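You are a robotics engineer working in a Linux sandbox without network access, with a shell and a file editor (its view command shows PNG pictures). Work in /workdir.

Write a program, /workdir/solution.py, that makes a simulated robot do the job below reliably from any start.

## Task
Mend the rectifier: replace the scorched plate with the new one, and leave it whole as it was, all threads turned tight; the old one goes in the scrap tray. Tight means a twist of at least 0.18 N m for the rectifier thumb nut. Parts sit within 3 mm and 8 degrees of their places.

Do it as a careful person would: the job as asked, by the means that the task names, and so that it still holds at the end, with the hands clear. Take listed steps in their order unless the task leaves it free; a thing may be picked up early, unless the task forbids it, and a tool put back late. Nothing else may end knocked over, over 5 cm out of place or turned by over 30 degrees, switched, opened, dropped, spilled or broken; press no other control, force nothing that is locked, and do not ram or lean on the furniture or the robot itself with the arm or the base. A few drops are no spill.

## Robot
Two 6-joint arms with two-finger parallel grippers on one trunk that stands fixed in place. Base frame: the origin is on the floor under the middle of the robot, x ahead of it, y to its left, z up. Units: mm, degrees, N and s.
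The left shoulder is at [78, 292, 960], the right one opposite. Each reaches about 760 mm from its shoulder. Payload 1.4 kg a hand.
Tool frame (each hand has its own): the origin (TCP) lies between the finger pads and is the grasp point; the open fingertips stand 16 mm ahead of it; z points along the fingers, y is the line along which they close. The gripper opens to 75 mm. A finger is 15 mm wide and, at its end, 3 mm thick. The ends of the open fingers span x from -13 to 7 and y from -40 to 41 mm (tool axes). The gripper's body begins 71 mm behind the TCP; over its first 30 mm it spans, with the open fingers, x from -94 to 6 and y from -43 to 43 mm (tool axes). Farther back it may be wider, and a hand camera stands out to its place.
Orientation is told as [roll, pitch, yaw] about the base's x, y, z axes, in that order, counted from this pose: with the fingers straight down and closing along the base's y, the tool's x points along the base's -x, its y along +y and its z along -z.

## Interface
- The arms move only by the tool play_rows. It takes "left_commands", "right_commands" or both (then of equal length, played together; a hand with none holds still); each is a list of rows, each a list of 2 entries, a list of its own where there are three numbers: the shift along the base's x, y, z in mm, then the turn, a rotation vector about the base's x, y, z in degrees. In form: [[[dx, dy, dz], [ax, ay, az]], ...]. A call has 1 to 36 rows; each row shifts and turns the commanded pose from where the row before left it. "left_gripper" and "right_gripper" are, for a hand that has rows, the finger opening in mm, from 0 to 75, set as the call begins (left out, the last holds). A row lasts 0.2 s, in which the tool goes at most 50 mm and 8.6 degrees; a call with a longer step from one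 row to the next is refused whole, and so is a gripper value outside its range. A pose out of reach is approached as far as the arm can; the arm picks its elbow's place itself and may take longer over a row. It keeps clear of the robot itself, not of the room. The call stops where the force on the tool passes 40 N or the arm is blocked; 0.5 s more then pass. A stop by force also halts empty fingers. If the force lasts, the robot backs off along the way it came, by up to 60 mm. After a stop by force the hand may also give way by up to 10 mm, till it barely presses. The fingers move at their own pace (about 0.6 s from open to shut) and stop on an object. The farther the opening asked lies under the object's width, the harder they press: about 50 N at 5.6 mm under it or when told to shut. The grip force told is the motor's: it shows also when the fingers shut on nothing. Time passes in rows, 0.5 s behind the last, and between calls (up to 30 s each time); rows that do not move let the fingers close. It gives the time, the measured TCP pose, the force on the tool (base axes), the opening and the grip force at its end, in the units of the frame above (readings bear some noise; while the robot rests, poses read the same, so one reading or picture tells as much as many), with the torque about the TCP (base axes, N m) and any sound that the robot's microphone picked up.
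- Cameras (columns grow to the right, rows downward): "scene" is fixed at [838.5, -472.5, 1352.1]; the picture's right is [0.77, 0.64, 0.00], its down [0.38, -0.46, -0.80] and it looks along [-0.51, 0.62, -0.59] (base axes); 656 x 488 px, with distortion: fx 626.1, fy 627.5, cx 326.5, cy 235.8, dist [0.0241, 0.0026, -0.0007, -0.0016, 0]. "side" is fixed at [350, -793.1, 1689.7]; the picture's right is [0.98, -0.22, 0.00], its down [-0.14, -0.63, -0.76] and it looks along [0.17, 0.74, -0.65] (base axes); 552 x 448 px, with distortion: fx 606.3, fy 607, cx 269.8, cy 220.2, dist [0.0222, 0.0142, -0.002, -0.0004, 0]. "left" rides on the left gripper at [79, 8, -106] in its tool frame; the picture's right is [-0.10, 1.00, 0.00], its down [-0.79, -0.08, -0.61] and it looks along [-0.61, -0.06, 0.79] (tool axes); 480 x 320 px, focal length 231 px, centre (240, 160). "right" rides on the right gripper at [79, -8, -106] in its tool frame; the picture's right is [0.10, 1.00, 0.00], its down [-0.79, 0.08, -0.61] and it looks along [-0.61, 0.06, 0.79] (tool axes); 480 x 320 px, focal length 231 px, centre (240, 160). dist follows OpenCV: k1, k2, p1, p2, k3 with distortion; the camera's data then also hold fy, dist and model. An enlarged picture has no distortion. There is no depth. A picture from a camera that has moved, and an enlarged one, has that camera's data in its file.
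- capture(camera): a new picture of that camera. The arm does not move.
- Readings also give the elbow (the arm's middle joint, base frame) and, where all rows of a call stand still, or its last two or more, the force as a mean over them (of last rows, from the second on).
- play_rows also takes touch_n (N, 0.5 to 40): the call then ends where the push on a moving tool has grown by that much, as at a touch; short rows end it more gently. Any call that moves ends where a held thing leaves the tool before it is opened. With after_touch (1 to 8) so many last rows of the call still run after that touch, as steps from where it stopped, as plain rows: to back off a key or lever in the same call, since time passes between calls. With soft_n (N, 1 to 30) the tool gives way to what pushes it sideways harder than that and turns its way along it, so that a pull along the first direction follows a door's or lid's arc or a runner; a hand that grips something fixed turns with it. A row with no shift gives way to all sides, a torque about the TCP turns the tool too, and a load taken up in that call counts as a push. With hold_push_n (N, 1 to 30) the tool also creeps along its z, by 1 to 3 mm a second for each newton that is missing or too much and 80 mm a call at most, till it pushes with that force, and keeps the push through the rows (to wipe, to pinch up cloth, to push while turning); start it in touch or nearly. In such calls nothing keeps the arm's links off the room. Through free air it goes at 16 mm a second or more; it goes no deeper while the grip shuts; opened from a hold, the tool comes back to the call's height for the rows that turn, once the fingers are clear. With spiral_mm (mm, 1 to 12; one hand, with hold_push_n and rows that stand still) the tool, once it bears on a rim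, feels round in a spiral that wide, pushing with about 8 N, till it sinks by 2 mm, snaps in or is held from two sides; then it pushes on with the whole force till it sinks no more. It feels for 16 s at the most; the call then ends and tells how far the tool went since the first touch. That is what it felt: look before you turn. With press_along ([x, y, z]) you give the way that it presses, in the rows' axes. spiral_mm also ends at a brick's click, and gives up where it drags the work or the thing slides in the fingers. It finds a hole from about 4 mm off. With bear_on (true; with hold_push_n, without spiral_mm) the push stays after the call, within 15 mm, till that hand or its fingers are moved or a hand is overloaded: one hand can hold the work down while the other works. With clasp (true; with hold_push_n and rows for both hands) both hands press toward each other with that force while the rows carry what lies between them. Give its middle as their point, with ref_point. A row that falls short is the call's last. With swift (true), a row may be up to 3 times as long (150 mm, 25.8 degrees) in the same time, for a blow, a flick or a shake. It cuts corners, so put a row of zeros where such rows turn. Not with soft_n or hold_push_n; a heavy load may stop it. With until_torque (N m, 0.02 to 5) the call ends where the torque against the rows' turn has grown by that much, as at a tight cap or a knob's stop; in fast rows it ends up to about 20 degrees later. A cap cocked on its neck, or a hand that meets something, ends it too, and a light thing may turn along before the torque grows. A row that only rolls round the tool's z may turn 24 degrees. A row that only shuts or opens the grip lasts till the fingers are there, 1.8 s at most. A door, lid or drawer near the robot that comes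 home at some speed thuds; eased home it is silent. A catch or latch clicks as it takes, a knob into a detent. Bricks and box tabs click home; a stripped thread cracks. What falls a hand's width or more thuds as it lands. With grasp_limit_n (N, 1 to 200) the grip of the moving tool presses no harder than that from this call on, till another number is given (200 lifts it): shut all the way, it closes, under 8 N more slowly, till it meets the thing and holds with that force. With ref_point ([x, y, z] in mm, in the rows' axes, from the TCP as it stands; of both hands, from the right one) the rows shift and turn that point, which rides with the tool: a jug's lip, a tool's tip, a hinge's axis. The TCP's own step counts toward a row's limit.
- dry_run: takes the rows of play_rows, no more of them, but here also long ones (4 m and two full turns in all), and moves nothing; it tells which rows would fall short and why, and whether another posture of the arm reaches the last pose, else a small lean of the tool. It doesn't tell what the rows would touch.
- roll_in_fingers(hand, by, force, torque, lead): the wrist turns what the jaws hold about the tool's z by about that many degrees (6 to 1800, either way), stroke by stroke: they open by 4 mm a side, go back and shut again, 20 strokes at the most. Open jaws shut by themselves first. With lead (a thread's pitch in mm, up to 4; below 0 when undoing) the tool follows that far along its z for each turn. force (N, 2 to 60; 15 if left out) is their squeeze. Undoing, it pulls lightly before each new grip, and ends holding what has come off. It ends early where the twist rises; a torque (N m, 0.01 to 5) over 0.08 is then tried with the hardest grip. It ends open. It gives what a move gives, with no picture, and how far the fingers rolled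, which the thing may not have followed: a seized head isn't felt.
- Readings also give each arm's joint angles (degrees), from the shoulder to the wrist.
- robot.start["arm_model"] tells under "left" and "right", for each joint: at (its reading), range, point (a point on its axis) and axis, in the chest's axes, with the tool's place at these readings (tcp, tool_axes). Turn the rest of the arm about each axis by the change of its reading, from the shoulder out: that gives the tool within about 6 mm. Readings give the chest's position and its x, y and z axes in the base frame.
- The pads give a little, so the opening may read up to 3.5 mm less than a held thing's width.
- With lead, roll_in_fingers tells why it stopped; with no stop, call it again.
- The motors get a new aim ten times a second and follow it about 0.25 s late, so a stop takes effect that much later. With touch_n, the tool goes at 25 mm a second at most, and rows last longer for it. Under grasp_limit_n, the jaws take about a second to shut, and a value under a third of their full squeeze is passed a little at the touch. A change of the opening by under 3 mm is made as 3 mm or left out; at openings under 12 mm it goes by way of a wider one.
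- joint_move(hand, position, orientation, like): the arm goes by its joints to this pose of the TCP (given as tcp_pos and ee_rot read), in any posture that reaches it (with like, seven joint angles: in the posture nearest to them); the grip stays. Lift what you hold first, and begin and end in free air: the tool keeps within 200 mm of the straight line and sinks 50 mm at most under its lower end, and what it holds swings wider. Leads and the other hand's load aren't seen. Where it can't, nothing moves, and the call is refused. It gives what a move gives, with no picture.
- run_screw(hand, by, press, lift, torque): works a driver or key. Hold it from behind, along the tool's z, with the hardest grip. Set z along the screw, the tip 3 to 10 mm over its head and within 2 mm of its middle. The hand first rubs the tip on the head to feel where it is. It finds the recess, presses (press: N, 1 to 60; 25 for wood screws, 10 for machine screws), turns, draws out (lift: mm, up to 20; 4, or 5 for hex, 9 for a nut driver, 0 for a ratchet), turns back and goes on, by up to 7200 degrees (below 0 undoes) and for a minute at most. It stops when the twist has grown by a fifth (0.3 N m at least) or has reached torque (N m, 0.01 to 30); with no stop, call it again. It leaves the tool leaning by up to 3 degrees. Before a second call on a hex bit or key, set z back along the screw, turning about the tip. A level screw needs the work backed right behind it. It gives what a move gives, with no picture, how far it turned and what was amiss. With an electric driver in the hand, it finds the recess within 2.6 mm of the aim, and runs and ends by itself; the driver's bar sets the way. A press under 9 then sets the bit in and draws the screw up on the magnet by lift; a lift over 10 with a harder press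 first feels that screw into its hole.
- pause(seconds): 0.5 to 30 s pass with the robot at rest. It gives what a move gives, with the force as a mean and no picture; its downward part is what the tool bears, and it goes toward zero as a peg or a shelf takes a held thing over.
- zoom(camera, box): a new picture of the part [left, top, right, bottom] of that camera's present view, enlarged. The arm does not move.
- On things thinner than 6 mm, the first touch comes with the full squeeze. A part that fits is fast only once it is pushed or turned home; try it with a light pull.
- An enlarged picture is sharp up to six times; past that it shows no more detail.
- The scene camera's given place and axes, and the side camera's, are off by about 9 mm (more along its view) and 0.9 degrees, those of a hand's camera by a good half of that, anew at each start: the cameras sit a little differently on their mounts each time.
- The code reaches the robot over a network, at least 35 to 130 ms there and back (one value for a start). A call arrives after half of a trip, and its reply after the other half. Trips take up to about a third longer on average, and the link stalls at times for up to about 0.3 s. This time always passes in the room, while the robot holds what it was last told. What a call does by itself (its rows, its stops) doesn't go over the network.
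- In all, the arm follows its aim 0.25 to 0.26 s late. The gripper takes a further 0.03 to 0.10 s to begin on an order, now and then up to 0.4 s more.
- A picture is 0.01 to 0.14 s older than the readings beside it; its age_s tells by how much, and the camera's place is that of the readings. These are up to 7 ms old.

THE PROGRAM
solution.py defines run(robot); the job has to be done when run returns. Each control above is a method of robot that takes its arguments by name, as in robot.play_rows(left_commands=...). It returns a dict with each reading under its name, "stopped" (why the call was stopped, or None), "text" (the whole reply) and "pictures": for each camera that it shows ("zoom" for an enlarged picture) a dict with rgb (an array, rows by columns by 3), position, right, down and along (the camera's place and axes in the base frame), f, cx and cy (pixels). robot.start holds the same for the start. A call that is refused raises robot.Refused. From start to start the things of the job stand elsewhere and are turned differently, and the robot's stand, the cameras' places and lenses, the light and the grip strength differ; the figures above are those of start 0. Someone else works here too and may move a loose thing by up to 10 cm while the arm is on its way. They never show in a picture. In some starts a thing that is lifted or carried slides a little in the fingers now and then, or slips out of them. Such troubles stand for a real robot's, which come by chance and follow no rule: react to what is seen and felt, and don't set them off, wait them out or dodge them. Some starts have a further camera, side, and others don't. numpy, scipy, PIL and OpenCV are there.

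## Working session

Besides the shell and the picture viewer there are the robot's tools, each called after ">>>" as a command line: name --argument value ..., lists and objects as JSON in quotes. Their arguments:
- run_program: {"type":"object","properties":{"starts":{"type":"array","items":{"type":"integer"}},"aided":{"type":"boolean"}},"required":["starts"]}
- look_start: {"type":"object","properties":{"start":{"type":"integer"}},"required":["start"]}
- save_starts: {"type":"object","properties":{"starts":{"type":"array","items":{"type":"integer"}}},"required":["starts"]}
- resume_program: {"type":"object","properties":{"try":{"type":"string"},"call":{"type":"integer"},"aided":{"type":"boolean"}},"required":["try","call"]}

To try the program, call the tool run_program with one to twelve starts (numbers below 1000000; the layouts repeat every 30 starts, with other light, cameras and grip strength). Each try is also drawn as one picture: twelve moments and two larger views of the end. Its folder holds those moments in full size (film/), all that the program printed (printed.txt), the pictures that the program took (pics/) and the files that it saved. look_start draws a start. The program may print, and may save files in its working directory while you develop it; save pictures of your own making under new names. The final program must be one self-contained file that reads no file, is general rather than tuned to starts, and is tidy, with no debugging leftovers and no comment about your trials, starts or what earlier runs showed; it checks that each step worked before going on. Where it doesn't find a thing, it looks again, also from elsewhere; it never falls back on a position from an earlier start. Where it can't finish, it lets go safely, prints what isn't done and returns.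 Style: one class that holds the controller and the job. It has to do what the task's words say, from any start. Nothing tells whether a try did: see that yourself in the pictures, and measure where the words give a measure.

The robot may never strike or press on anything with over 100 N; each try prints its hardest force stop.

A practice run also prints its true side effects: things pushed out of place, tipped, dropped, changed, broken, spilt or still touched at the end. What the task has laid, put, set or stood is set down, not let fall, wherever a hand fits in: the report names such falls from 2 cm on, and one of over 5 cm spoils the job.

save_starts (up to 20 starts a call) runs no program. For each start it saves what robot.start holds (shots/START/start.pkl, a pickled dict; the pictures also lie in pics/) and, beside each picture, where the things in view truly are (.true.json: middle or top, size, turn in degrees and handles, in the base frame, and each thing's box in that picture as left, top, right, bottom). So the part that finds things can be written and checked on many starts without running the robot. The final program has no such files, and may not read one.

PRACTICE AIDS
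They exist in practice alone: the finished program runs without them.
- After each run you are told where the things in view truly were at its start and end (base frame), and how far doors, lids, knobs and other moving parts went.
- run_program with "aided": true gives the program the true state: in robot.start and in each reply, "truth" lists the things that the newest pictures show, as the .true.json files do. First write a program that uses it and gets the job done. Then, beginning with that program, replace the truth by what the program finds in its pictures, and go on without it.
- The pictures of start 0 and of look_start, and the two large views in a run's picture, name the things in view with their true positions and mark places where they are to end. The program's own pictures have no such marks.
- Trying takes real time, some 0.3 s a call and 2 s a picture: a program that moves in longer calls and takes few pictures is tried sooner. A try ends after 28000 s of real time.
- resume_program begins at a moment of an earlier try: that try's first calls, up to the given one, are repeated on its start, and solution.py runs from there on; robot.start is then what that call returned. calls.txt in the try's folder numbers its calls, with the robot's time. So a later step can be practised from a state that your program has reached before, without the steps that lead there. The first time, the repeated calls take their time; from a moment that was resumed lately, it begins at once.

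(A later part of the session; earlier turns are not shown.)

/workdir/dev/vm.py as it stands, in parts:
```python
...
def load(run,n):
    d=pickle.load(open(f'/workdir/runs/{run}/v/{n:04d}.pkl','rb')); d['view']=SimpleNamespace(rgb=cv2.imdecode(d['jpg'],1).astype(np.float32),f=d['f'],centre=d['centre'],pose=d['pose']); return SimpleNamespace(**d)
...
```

```bash
cd /workdir && cat dev/ed.py dev/lib.py dev/vm.py dev/ev.py dev/tv.py dev/tr.py tmp/t.py tmp/t9.py && ls runs
```

```text
def sub(f,*pairs):
    f='/workdir/src/'+{'a':'a_geometry','b':'b_vision','c':'c_arm','d':'d_see','e':'e_job'}.get(f,f)+'.py'
    s=open(f).read()
    for a,b in pairs:
        assert s.count(a)==1,(f,a,s.count(a))
        s=s.replace(a,b)
    open(f,'w').write(s)
def method(f,name,text):
    import re
    f='/workdir/src/'+{'a':'a_geometry','b':'b_vision','c':'c_arm','d':'d_see','e':'e_job'}.get(f,f)+'.py'
    s=open(f).read()
    m=re.search(r'^( *)def '+name+r'\(.*\n(?:\1 +.*\n|\n(?=\1 +))*',s,re.M); assert m,name
    s=s[:m.start()]+text.lstrip('\n')+s[m.end()+(0 if text else 1):]
    open(f,'w').write(s)
import glob,json,pickle,time
import os
os.environ['OMP_NUM_THREADS']=os.environ['OPENBLAS_NUM_THREADS']='1'
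SRC=''.join(open(f).read() for f in sorted(glob.glob('/workdir/src/[a-z]_*.py')))
for a,b in eval(os.environ.get('SUB','[]')):
    assert a in SRC,a
    SRC=SRC.replace(a,b)
open('/workdir/tmp/all.py','w').write(SRC); exec(compile(SRC,'/workdir/tmp/all.py','exec')); cv2.setNumThreads(1)
np.set_printoptions(precision=1,suppress=True,linewidth=200)
def truth(i): return {t['name']:t for f in glob.glob(f'/workdir/shots/{i}/pics/*.true.json') for t in json.load(open(f))['things']}
def start(i): return pickle.load(open(f'/workdir/shots/{i}/start.pkl','rb'))
def draw(view,thing,X,solids=(),im=None,k=1):
    if im is None: im=cv2.resize(view.rgb.astype(np.uint8)[...,::-1],None,fx=k,fy=k,interpolation=cv2.INTER_CUBIC).copy()
    C=inv(view.pose)@X
    for u in project(view,apply(C,visible(thing,C,solids)[:,:3])): cv2.circle(im,tuple(int(round(c)) for c in (u+.5)*k-.5),0 if k==1 else 1,(0,255,0),-1)
    return im
import sys,pickle,glob; sys.path.insert(0,'/workdir/dev')
from lib import *
def load(run,n):
    d=pickle.load(open(f'/workdir/runs/{run}/v/{n:04d}.pkl','rb')); d['view']=SimpleNamespace(rgb=cv2.imdecode(d['jpg'],1).astype(np.float32),f=d['f'],centre=d['centre'],pose=d['pose']); return SimpleNamespace(**d)
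def montage(ims,out,cols=3,w=520):
    ims=[cv2.resize(np.uint8(i),(w,w*i.shape[0]//i.shape[1]),interpolation=cv2.INTER_AREA) for i in ims]; h=max(i.shape[0] for i in ims)
    M=np.zeros((h*((len(ims)+cols-1)//cols),w*cols,3),np.uint8)
    for k,i in enumerate(ims): M[k//cols*h:k//cols*h+i.shape[0],k%cols*w:k%cols*w+w]=i
    cv2.imwrite(out,M[...,::-1])
if __name__=='__main__':
    ims=[]
    for a in sys.argv[1:]:
        run,ns=a.split(':')
        for n in ns.split(','):
            d=load(run,int(n)); im=np.uint8(d.view.rgb).copy(); cv2.putText(im,f'{run[-7:]} {n}',(5,25),0,0.9,(255,0,0),2); ims.append(im); print(run,n,im.shape,d.q.round(1))
    montage(ims,'/workdir/tmp/m.png',3 if len(ims)>4 else 2,520 if len(ims)>4 else 720)
import sys,os,re; sys.path.insert(0,'/workdir/dev')
from vm import *
import lib
S=make_stack(); TH={'spacer':S[5],'red lug':S[7],'insulator':S[8],'pressure ring':S[9],'thumb nut':S[10],'plate':S[6],'new plate':S[6],'scorched plate':make_thing('s','plate',25),'scrap tray':make_thing('scrap tray', 'tray', 55, height=19, tint=RED)}
TN={'spacer':'plate spacer','red lug':'red lug','insulator':'stack insulator','pressure ring':'pressure ring','thumb nut':'rectifier thumb nut','plate':'rectifier plate','new plate':'new plate','scorched plate':'scorched plate'}
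def lines(run,key):
    for l in open(f'/workdir/runs/{run}/printed.txt'):
        if key in l and re.match(r'\s*\d+\s',l): yield int(l.split()[0]),l
def bench_cases(runs):
    for run in runs:
        for n,l in lines(run,' bench '):
            m=re.search(r'bench (.*) (\d+) (True|False) S\[([^\]]*)\]y(-?\d+) -> S\[([^\]]*)\]y(-?\d+) q=(\S+)',l)
            yield run,n,m[1],int(m[2]),m[3]=='True',np.array(m[4].split(),float),float(m[5]),np.array(m[6].split(),float),float(m[8])
import sys,os,re; sys.path.insert(0,'/workdir/dev')
from vm import *
def true_pose(d,name,run,k=0):
    """pose of a true thing (foot) in the program's frame"""
    T=truth(int(run.split('start')[1])%30); S=level(T['rectifier thumb nut']['centre'][:2]+[740],-45)
    ts=[t for t in d.truth if t['name']==name]
    if len(ts)<=k: return None
    t=ts[k]
    if 'top' in t: p=t['top'][:2]+[740]
    else: p=t['centre'][:2]+[t['foot_top_z'][0]]
    return d.stud@inv(S)@level(p,t['yaw'])
"""tr.py run [from to]: changes of the true things, in the S frame of the start's block"""
import sys,os; sys.path.insert(0,'/workdir/dev')
from vm import *
run=sys.argv[1]; a,b=(int(sys.argv[2]),int(sys.argv[3])) if len(sys.argv)>2 else (0,9999)
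S=None; prev={}
for f in sorted(os.listdir(f'/workdir/runs/{run}/v')):
    d=load(run,int(f[:4]))
    if not d.truth: continue
    if S is None:
        for t in d.truth:
            if t['name']=='rectifier thumb nut': S=level(t['centre'][:2]+[740],-45)
        if S is None: continue
    for t in d.truth:
        if 'centre' not in t: continue
        p=np.r_[apply(inv(S),t['centre']),t.get('yaw',0)+45,t.get('tilt',0)]; n=t['name']
        old=prev.setdefault(n,[]); per=360 if 'lug' in n else 90
        if not any(np.linalg.norm(o[:3]-p[:3])<1.6 and (abs(wrap(o[3]-p[3],per))<3 or 'nut' in n or 'ring' in n or 'spacer' in n or 'insul' in n) for o in old):
            if a<=int(f[:4])<=b: print(f[:4],n,p)
            old.append(p)
import sys; sys.path.insert(0,'/workdir/dev')
from lib import *
def fake(i):
    m=Mender(SimpleNamespace(start=start(i),Refused=KeyError)); T=truth(i); c=T['scorched plate']['centre']; m.x[STUD]=[c[0],c[1],740]; m.yaw=-45.
    m.tray.place=level([*T['scrap']['top'][:2],740],T['scrap']['yaw']); m.new.place=level([*T['new plate']['centre'][:2],756],-45); m.worst=0; m.rows=0
    def play(cs,**k):
        m.q=m.command=cs[-1]; m.rows+=len(cs); m.minj4=min(getattr(m,'minj4',99),min(c[2] for c in cs))
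    m.play=play; m.picture=lambda X,h: None; m.sight_stack=lambda *a: None; m.see_on_stud=lambda *a: None
    return m
import builtins
def bb(view,X):
    g=np.arange(-280,281,2.); grid=np.stack(np.meshgrid(g,g),-1); bare=grid[...,1]>-188
    for t in m.loose:
        if t.place is not None:
            P=apply(inv(t.place@shift(y=t.grip[1,3]))@X,np.dstack([grid,0*g[:,None]+0*g])); r=5*(t is m.new)+6
            bare&=~((abs(P[...,0])<t.radius+r)&(abs(P[...,1])<t.width/2+r))
    return grid,bare,bare|True
import lib; lib.bare_bench=bb
for i in (0,4,8,12,2,7,9,19):
    m=fake(i); t0=time.time(); out=f'{i:2d} '
    try:
        m.travel(m.stud(155)); X=m.free_spot(30,50); out+=str((inv(m.stud())@X)[:2,3].round().astype(int))+' | '
        for _ in range(6):
            p=m.stack.pop(); m.load=p; m.held=inv(p.grip); m.travel(m.stud(150)@p.grip); X=m.free_spot(p.radius+5,p.opening/2+2); out+=str((inv(m.stud())@X)[:2,3].round().astype(int)); p.place=X@shift(y=-p.grip[1,3]); m.travel(p.place@p.grip); m.load=None
        p=m.stack.pop(); m.load=p; m.held=inv(p.grip); m.travel(m.stud(150)@p.grip); m.see_on_bench=lambda *a: True; m.see_load=lambda: 0; m.load_height=lambda: 0; m.minj4=99
        F=m.place_in_tray(); out+=' tray tilt %.0f z %.0f'%(np.degrees(np.arccos(F[2,2])),F[2,3]-744); m.scrap(p); m.load=None; m.travel(shift(z=22)@m.way_to_grip(m.new)@m.new.grip); out+=' j4 %.0f'%m.minj4; a=m.nut_arc(); out+=' arc %.0f'%(a[1]-a[0]); m.withdraw()
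    except RuntimeError as e: out+=' !! '+str(e)
    print(out,'%.0fs'%(time.time()-t0))
import sys; sys.path.insert(0,'/workdir/dev')
from tv import *
ims=[]
for run,n in (('024_start39',86),('024_start39',135),('024_start39',172),('024_start37',79),('024_start37',140),('024_start43',169)):
    d=load(run,n); grid,bare,seen=bare_bench(d.view,d.stud); rgb=top_view(d.view,d.stud,0,280,2.0)[0]
    im=rgb*seen[...,None]; im[bare]=im[bare]*[.6,1,.6]; im=cv2.resize(np.uint8(im)[::-1],None,fx=2,fy=2).copy()
    for k in range(-200,201,100): cv2.line(im,(280+k,0),(280+k,560),(255,0,255)); cv2.line(im,(0,280+k),(560,280+k),(255,0,255))
    ims.append(im)
montage(ims,'/workdir/tmp/m.png',3,520)
003_start3
003_start9
004_start3
005_start1
005_start3
006_start1
006_start3
007_start0
007_start10
007_start3
008_start12
008_start15
008_start16
008_start3
009_start0
009_start12
009_start3
009_start9
010_start12
010_start3
011_start12
011_start3
012_start12
012_start3
013_start12
014_start12
015_start12
016_start12
017_start12
018_start12
019_start3
020_start3
021_start3
022_start3
023_start0
023_start3
023_start5
023_start8
024_start30
024_start32
024_start34
024_start37
024_start38
024_start39
024_start41
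024_start42
024_start43
024_start46
024_start49
024_start56
025_start1
025_start3
```

View /workdir/start0/pics/000_scene.png

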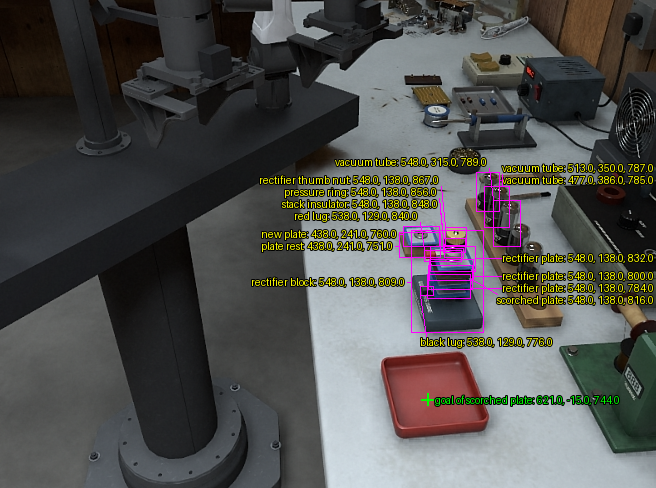

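```bash
cd /workdir && for r in 30 37 39 46 49 56; do echo == $r; grep -E "twist|tighten" runs/024_start$r/printed.txt | tail -16 | cut -c1-130; done
```

```text
== 30
 451  959.8     twist 0.06 aim 4.5 is 5.2 tip S[ -3.5  -0.1 126.3]y5 gap 24.1 F [0.4, 0.8, 0.0] T 0.06
 452  961.7     twist 0.03 aim -17.5 is -16.9 tip S[ -3.6   0.9 125.8]y-17 gap 24.1 F [-3.0, 0.1, 0.5] T 0.02
 453  964.0     twist 0.04 aim -37.5 is -36.7 tip S[ -2.9   1.9 126.2]y-37 gap 24.1 F [3.0, -1.6, 3.3] T 0.05
 454  965.4   < tighten  -> False 
 460  979.3   tighten 120.3 47.6 -82.4
 462  982.3     twist 0.07 aim 70.5 is 71.2 tip S[ -3.9  -4.7 120. ]y71 gap 24.8 F [-2.0, 0.1, -1.2] T 0.07
 463  984.3     twist 0.08 aim 48.5 is 48.9 tip S[ -5.7  -3.4 120.1]y49 gap 24.8 F [4.3, -1.3, 1.0] T 0.08
 464  986.3     twist 0.07 aim 26.5 is 27.2 tip S[ -6.9  -2.  120. ]y27 gap 24.5 F [1.2, -0.9, -1.2] T 0.07
 465  988.2     twist 0.08 aim 4.5 is 5.2 tip S[ -7.8   0.3 119.7]y5 gap 24.5 F [1.2, -1.0, 0.2] T 0.08
 466  990.2     twist 0.11 aim -17.5 is -16.9 tip S[ -7.4   2.7 119.6]y-17 gap 24.5 F [-3.4, 0.1, 0.1] T 0.09
 467  992.2     twist 0.10 aim -37.5 is -37.1 tip S[ -6.3   5.4 120. ]y-37 gap 24.5 F [-1.0, -1.1, 0.4] T 0.09
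 468  993.8   < tighten  -> False 
 475 1008.5   tighten 120.9 47.6 -82.4
 477 1011.5     twist 0.54 aim 70.5 is 73.8 tip S[ -3.   -5.2 129.1]y74 gap 24.1 F [-1.0, -0.7, 2.6] T 0.54
 478 1013.3     twist 0.42 aim 70.5 is 73.0 tip S[ -2.7  -5.5 128.4]y73 gap 24.1 F [-0.6, -1.1, 6.7] T 0.41
 479 1014.6   < tighten  -> True 
== 37
 396  848.3     twist -0.02 aim 6.1 is 6.6 tip S[ -4.8  -1.1 124.4]y7 gap 24.8 F [-0.9, 1.3, 0.1] T -0.02
 397  850.3     twist 0.01 aim -15.9 is -15.3 tip S[ -5.    1.5 124.6]y-15 gap 24.8 F [-1.3, 1.3, -0.6] T 0.01
 398  852.3     twist 0.05 aim -35.9 is -35.3 tip S[ -4.1   2.7 124.5]y-35 gap 24.8 F [0.0, -0.3, 0.0] T 0.05
 399  853.7   < tighten  -> False 
 401  857.3   tighten 120.5 50.5 -79.5
 403  861.8     twist 0.07 aim 72.1 is 72.9 tip S[ -1.6  -2.5 125.5]y73 gap 24.1 F [-0.5, -0.1, 2.2] T 0.07
 404  863.7     twist 0.05 aim 50.1 is 50.8 tip S[ -2.5  -2.3 125.3]y51 gap 24.1 F [1.3, 0.4, 0.8] T 0.05
 405  865.7     twist 0.04 aim 28.1 is 28.7 tip S[ -3.3  -1.2 125.2]y29 gap 24.1 F [-1.2, 0.7, 1.9] T 0.04
 406  867.7     twist 0.06 aim 6.1 is 7.0 tip S[ -3.4  -0.4 125.1]y7 gap 24.1 F [-1.5, 1.3, -0.3] T 0.06
 407  869.7     twist 0.13 aim -15.9 is -14.4 tip S[ -3.7   0.5 125. ]y-14 gap 24.1 F [-2.0, 0.8, -0.2] T 0.13
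 408  871.8     twist 0.27 aim -35.9 is -33.4 tip S[ -3.1   1.9 125.3]y-33 gap 24.1 F [-0.6, -0.6, -0.1] T 0.27
 409  873.1   < tighten  -> False 
 410  876.9   tighten 120.2 50.5 -79.5
 412  879.8     twist 0.46 aim 72.1 is 75.4 tip S[ -1.4  -1.7 125.6]y75 gap 24.1 F [-0.4, -0.6, 1.8] T 0.46
 413  881.7     twist 0.41 aim 72.1 is 74.7 tip S[ -1.1  -1.4 124.9]y75 gap 24.1 F [0.3, -2.6, 5.0] T 0.41
 414  883.1   < tighten  -> True 
== 39
== 46
== 49
 449  933.8     twist 0.02 aim -35.5 is -34.6 tip S[ -3.7   2.4 124.4]y-35 gap 24.1 F [-1.7, 0.0, 1.2] T 0.01
 450  935.8     twist 0.05 aim -55.5 is -55.1 tip S[ -2.5   3.5 124.5]y-55 gap 24.1 F [-2.6, 0.2, 0.0] T 0.04
 451  937.2   < tighten  -> False 
 453  941.3   tighten 120.7 29.9 -100.1
 455  945.4     twist 0.06 aim 52.5 is 53.7 tip S[ -2.9  -2.6 125.8]y54 gap 24.5 F [0.3, 0.0, 2.9] T 0.06
 456  947.4     twist -0.00 aim 30.5 is 31.4 tip S[ -3.8  -1.5 125.7]y31 gap 24.5 F [-0.1, 1.0, 0.9] T 0.0
 457  949.4     twist 0.04 aim 8.5 is 9.3 tip S[ -4.2   0.1 125.5]y9 gap 24.5 F [0.5, -0.7, 2.7] T 0.04
 458  951.5     twist 0.07 aim -13.5 is -12.3 tip S[ -3.8   0.9 125.6]y-12 gap 24.5 F [-1.3, 0.6, 0.8] T 0.07
 459  953.5     twist 0.09 aim -35.5 is -34.0 tip S[ -3.3   2.5 125.3]y-34 gap 24.5 F [-2.0, 0.7, 1.9] T 0.08
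 460  955.5     twist 0.28 aim -55.5 is -53.0 tip S[ -3.4   4.8 125.3]y-53 gap 24.1 F [-1.6, 0.2, 0.6] T 0.27
 461  956.9   < tighten  -> False 
 462  960.6   tighten 120.3 29.9 -100.1
 464  964.1     twist 0.31 aim 52.5 is 55.3 tip S[ -5.2  -3.5 124.5]y55 gap 24.8 F [-1.3, 0.6, 1.9] T 0.31
 465  965.7     twist 0.21 aim 52.5 is 54.6 tip S[ -5.1  -3.7 124. ]y55 gap 24.8 F [-0.5, -0.4, 6.4] T 0.21
 466  967.4     twist 0.47 aim 46.5 is 49.9 tip S[ -5.5  -3.  123.9]y50 gap 24.8 F [-2.3, 0.8, 6.0] T 0.47
 467  968.8   < tighten  -> True 
== 56
 438  923.2     twist 0.06 aim -41.5 is -40.6 tip S[ -2.8   3.4 125.3]y-41 gap 24.3 F [-0.1, 0.2, -0.6] T 0.06
 439  924.6   < tighten  -> False 
 441  928.2   tighten 120.9 43.8 -86.2
 443  932.3     twist 0.03 aim 66.5 is 67.1 tip S[ -1.7  -1.8 125.8]y67 gap 24.3 F [1.8, -0.6, 2.2] T 0.03
 444  934.3     twist 0.06 aim 44.5 is 45.2 tip S[ -2.7  -1.2 125.7]y45 gap 24.3 F [-0.6, -0.1, 1.2] T 0.06
 445  936.3     twist 0.05 aim 22.5 is 23.0 tip S[ -3.4  -0.  125.6]y23 gap 24.3 F [-0.9, 0.1, 2.2] T 0.05
 446  938.3     twist 0.03 aim 0.5 is 1.3 tip S[ -3.4   0.7 125.4]y1 gap 24.3 F [-0.9, 0.0, 0.8] T 0.03
 447  940.3     twist 0.21 aim -21.5 is -19.9 tip S[ -3.6   3.1 125.1]y-20 gap 24.3 F [-0.8, 0.4, -0.4] T 0.21
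 448  941.9     twist 0.09 aim -21.5 is -20.3 tip S[ -3.4   3.2 124.7]y-20 gap 24.3 F [-1.7, 0.2, 4.6] T 0.08
 449  943.9     twist 0.32 aim -41.5 is -38.9 tip S[ -2.7   3.6 124.7]y-39 gap 24.3 F [0.5, 0.4, 4.9] T 0.32
 450  945.3   < tighten  -> False 
 451  948.9   tighten 120.6 43.8 -86.2
 453  951.9     twist 0.35 aim 66.5 is 69.0 tip S[ -0.4  -2.8 125. ]y69 gap 24.3 F [1.6, -0.7, 2.8] T 0.35
 454  953.5     twist 0.26 aim 66.5 is 68.0 tip S[ -0.4  -2.5 124.1]y68 gap 24.3 F [-1.2, -1.0, 6.6] T 0.26
 455  955.1     twist 0.44 aim 60.5 is 63.4 tip S[ -1.   -2.2 124.4]y63 gap 24.0 F [0.4, -0.3, 5.6] T 0.44
 456  956.5   < tighten  -> True 
```

```bash
cd /workdir && grep -h "grasp red lug" runs/02[34]*/printed.txt | cut -c1-170 | head -40; python - <<'E'
import sys; sys.path.insert(0,'/workdir/dev')
import pickle,glob,numpy as np,re
for run in ('024_start30','024_start37','024_start39','024_start49','024_start56','024_start46'):
    ns=[int(l.split()[0]) for l in open(f'/workdir/runs/{run}/printed.txt') if 'grasp red lug' in l]
    fs=sorted(glob.glob(f'/workdir/runs/{run}/v/*.pkl'))
    k=[i for i,f in enumerate(fs) if int(f[-8:-4])<ns[0]][-1]
    for f in (fs[3],fs[k]):
        d=pickle.load(open(f,'rb'))
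        print(run,f[-8:-4],[{a:b for a,b in t.items() if a in('centre','yaw','tilt','foot_top_z')} for t in d['truth'] if t['name']=='red lug'])
E
```

```text
 151  331.7       XX grasp red lug S[ 0.   0.  95.5]y91 RuntimeError('the fingers missed it') tip S[ 0.8 -6.  98.5]y91 gap 20.7 F [1.2, 0.3, 1.6] T 0.04
 133  294.6       < grasp red lug S[ 0.   0.  95.5]y-1 -> None tip S[ -5.3 -14.   97.9]y-1 gap 48.2 F [0.0, -0.1, 0.2] T 0.03
 248  508.6       < grasp red lug S[ -62.7 -115.1    0.1]y-0 -> None tip S[ -66.1 -127.9    2.8]y-0 gap 47.8 F [-0.9, 0.3, 0.1] T -0.04
 268  546.0       < grasp red lug S[ 0.   0.  95.5]y-1 -> None tip S[ -4.4 -13.9  97.7]y-1 gap 48.2 F [-0.1, 0.0, 1.7] T -0.01
 290  587.0       < grasp red lug S[ 0.   0.  95.5]y-0 -> None tip S[ -4.6 -13.2  96.9]y-0 gap 48.0 F [-0.5, -0.2, -0.2] T 0.03
 314  631.3       < grasp red lug S[ 0.   0.  95.5]y14 -> None tip S[ -1.4 -12.8  97.5]y14 gap 48.2 F [-1.1, 1.0, 1.1] T 0.02
 133  298.8       < grasp red lug S[ 0.   0.  95.5]y-3 -> None tip S[ -5.2 -13.3  97.1]y-3 gap 48.0 F [0.7, -0.8, -0.1] T 0.03
 248  519.7       < grasp red lug S[ -60.4 -121.3    2.3]y2 -> None tip S[ -63.5 -133.7    4.2]y2 gap 47.7 F [0.4, -0.2, 0.2] T 0.0
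 271  564.8       < grasp red lug S[ 0.   0.  95.5]y-2 -> None tip S[ -4.1 -13.3  97.3]y-3 gap 48.0 F [-1.6, 1.0, -0.3] T -0.01
 145  328.1       XX grasp red lug S[ 0.   0.  99.7]y2 RuntimeError('the fingers missed it') tip S[ -2.3  -3.2 103.5]y2 gap 19.2 F [-1.9, 1.0, 0.4] T 0.02
 155  348.0       < grasp red lug S[ 0.   0.  95.5]y-22 -> None tip S[ -9.1 -10.7  97.5]y-22 gap 47.9 F [2.1, 0.1, 0.7] T 0.01
 283  598.9       < grasp red lug S[-140.9  -76.7   -0.1]y1 -> None tip S[-142.9  -89.5    2.1]y1 gap 47.9 F [-0.4, -0.1, -0.7] T 0.02
 139  305.3       < grasp red lug S[ 0.   0.  95.5]y3 -> None tip S[ -4.3 -12.6  97. ]y3 gap 48.0 F [-0.5, 1.2, -1.3] T 0.01
 139  313.4       < grasp red lug S[ 0.   0.  95.5]y-0 -> None tip S[ -4.5 -12.7  97. ]y-0 gap 47.8 F [0.7, -0.5, 0.3] T -0.02
 122  284.8       < grasp red lug S[ 0.   0.  95.5]y6 -> None tip S[ -3.3 -12.1  97.5]y6 gap 47.9 F [-0.2, -0.7, -0.2] T 0.0
 254  532.3       < grasp red lug S[ -54.9 -125.2    0.6]y-2 -> None tip S[ -58.6 -137.2    3.2]y-2 gap 47.6 F [0.4, -0.1, -0.3] T -0.01
 159  346.7       < grasp red lug S[ 0.   0.  95.5]y3 -> None tip S[ -2.7 -13.8  97.8]y3 gap 48.2 F [0.0, -0.3, -0.5] T -0.01
 132  304.1       < grasp red lug S[ 0.   0.  95.5]y1 -> None tip S[ -2.8 -14.1  98.1]y1 gap 48.1 F [0.8, 0.2, 0.4] T 0.0
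 135  307.6       < grasp red lug S[ 0.   0.  95.5]y-0 -> None tip S[ -4.6 -12.7  97.1]y-0 gap 48.2 F [-2.1, -0.1, 0.2] T -0.01
 201  434.7       < grasp red lug S[ 0.   0.  95.5]y2 -> None tip S[ -4.3 -14.1  96.9]y2 gap 48.1 F [-1.2, 0.4, -0.2] T 0.01
 136  306.3       < grasp red lug S[ 0.   0.  95.5]y2 -> None tip S[ -3.7 -13.2  97.3]y2 gap 47.9 F [0.7, -0.1, -0.4] T 0.0
 161  330.0       < grasp red lug S[ 0.   0.  95.5]y0 -> None tip S[ -4.2 -13.9  97.9]y0 gap 48.0 F [-0.3, 0.8, 0.9] T 0.02
 148  315.6       < grasp red lug S[ 0.   0.  95.5]y-0 -> None tip S[ -3.6 -12.5  97.2]y-0 gap 47.9 F [-1.1, 0.6, 1.0] T -0.01
 274  559.6       < grasp red lug S[  82.1 -135.5    0.7]y19 -> None tip S[  83.2 -150.1    3.6]y19 gap 47.6 F [-0.7, 1.0, 1.0] T 0.02
 126  291.2       < grasp red lug S[ 0.   0.  95.5]y-2 -> None tip S[ -3.8 -13.4  97.6]y-2 gap 48.0 F [-0.1, -0.7, 0.5] T -0.02
 239  511.5       < grasp red lug S[ -70.4 -119.9    0.6]y4 -> None tip S[ -73.1 -133.3    3.7]y4 gap 47.7 F [0.0, -0.3, -0.1] T 0.03
024_start30 0010 [{'centre': [538.0, 128.0, 840.0], 'yaw': -45.0, 'tilt': 0, 'foot_top_z': [836.0, 844.0]}]
024_start30 0139 [{'centre': [539.0, 129.0, 839.0], 'yaw': -44.0, 'tilt': 10, 'foot_top_z': [830.0, 848.0]}]
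024_start37 0009 [{'centre': [503.0, 164.0, 840.0], 'yaw': -45.0, 'tilt': 0, 'foot_top_z': [836.0, 844.0]}]
024_start37 0116 [{'centre': [503.0, 164.0, 839.0], 'yaw': -45.0, 'tilt': 2, 'foot_top_z': [835.0, 844.0]}]
024_start39 0009 [{'centre': [503.0, 164.0, 840.0], 'yaw': -45.0, 'tilt': 0, 'foot_top_z': [836.0, 844.0]}]
024_start39 0129 [{'centre': [503.0, 164.0, 839.0], 'yaw': -45.0, 'tilt': 8, 'foot_top_z': [832.0, 846.0]}]
024_start49 0009 [{'centre': [432.0, 22.0, 840.0], 'yaw': -45.0, 'tilt': 0, 'foot_top_z': [836.0, 844.0]}]
024_start49 0145 [{'centre': [432.0, 22.0, 839.0], 'yaw': -45.0, 'tilt': 7, 'foot_top_z': [832.0, 846.0]}]
024_start56 0009 [{'centre': [468.0, 128.0, 840.0], 'yaw': -45.0, 'tilt': 0, 'foot_top_z': [836.0, 844.0]}]
024_start56 0123 [{'centre': [468.0, 129.0, 839.0], 'yaw': -46.0, 'tilt': 10, 'foot_top_z': [830.0, 847.0]}]
024_start46 0009 [{'centre': [397.0, 58.0, 840.0], 'yaw': -45.0, 'tilt': 0, 'foot_top_z': [836.0, 844.0]}]
024_start46 0159 [{'centre': [397.0, 57.0, 839.0], 'yaw': -44.0, 'tilt': 6, 'foot_top_z': [832.0, 846.0]}]
```

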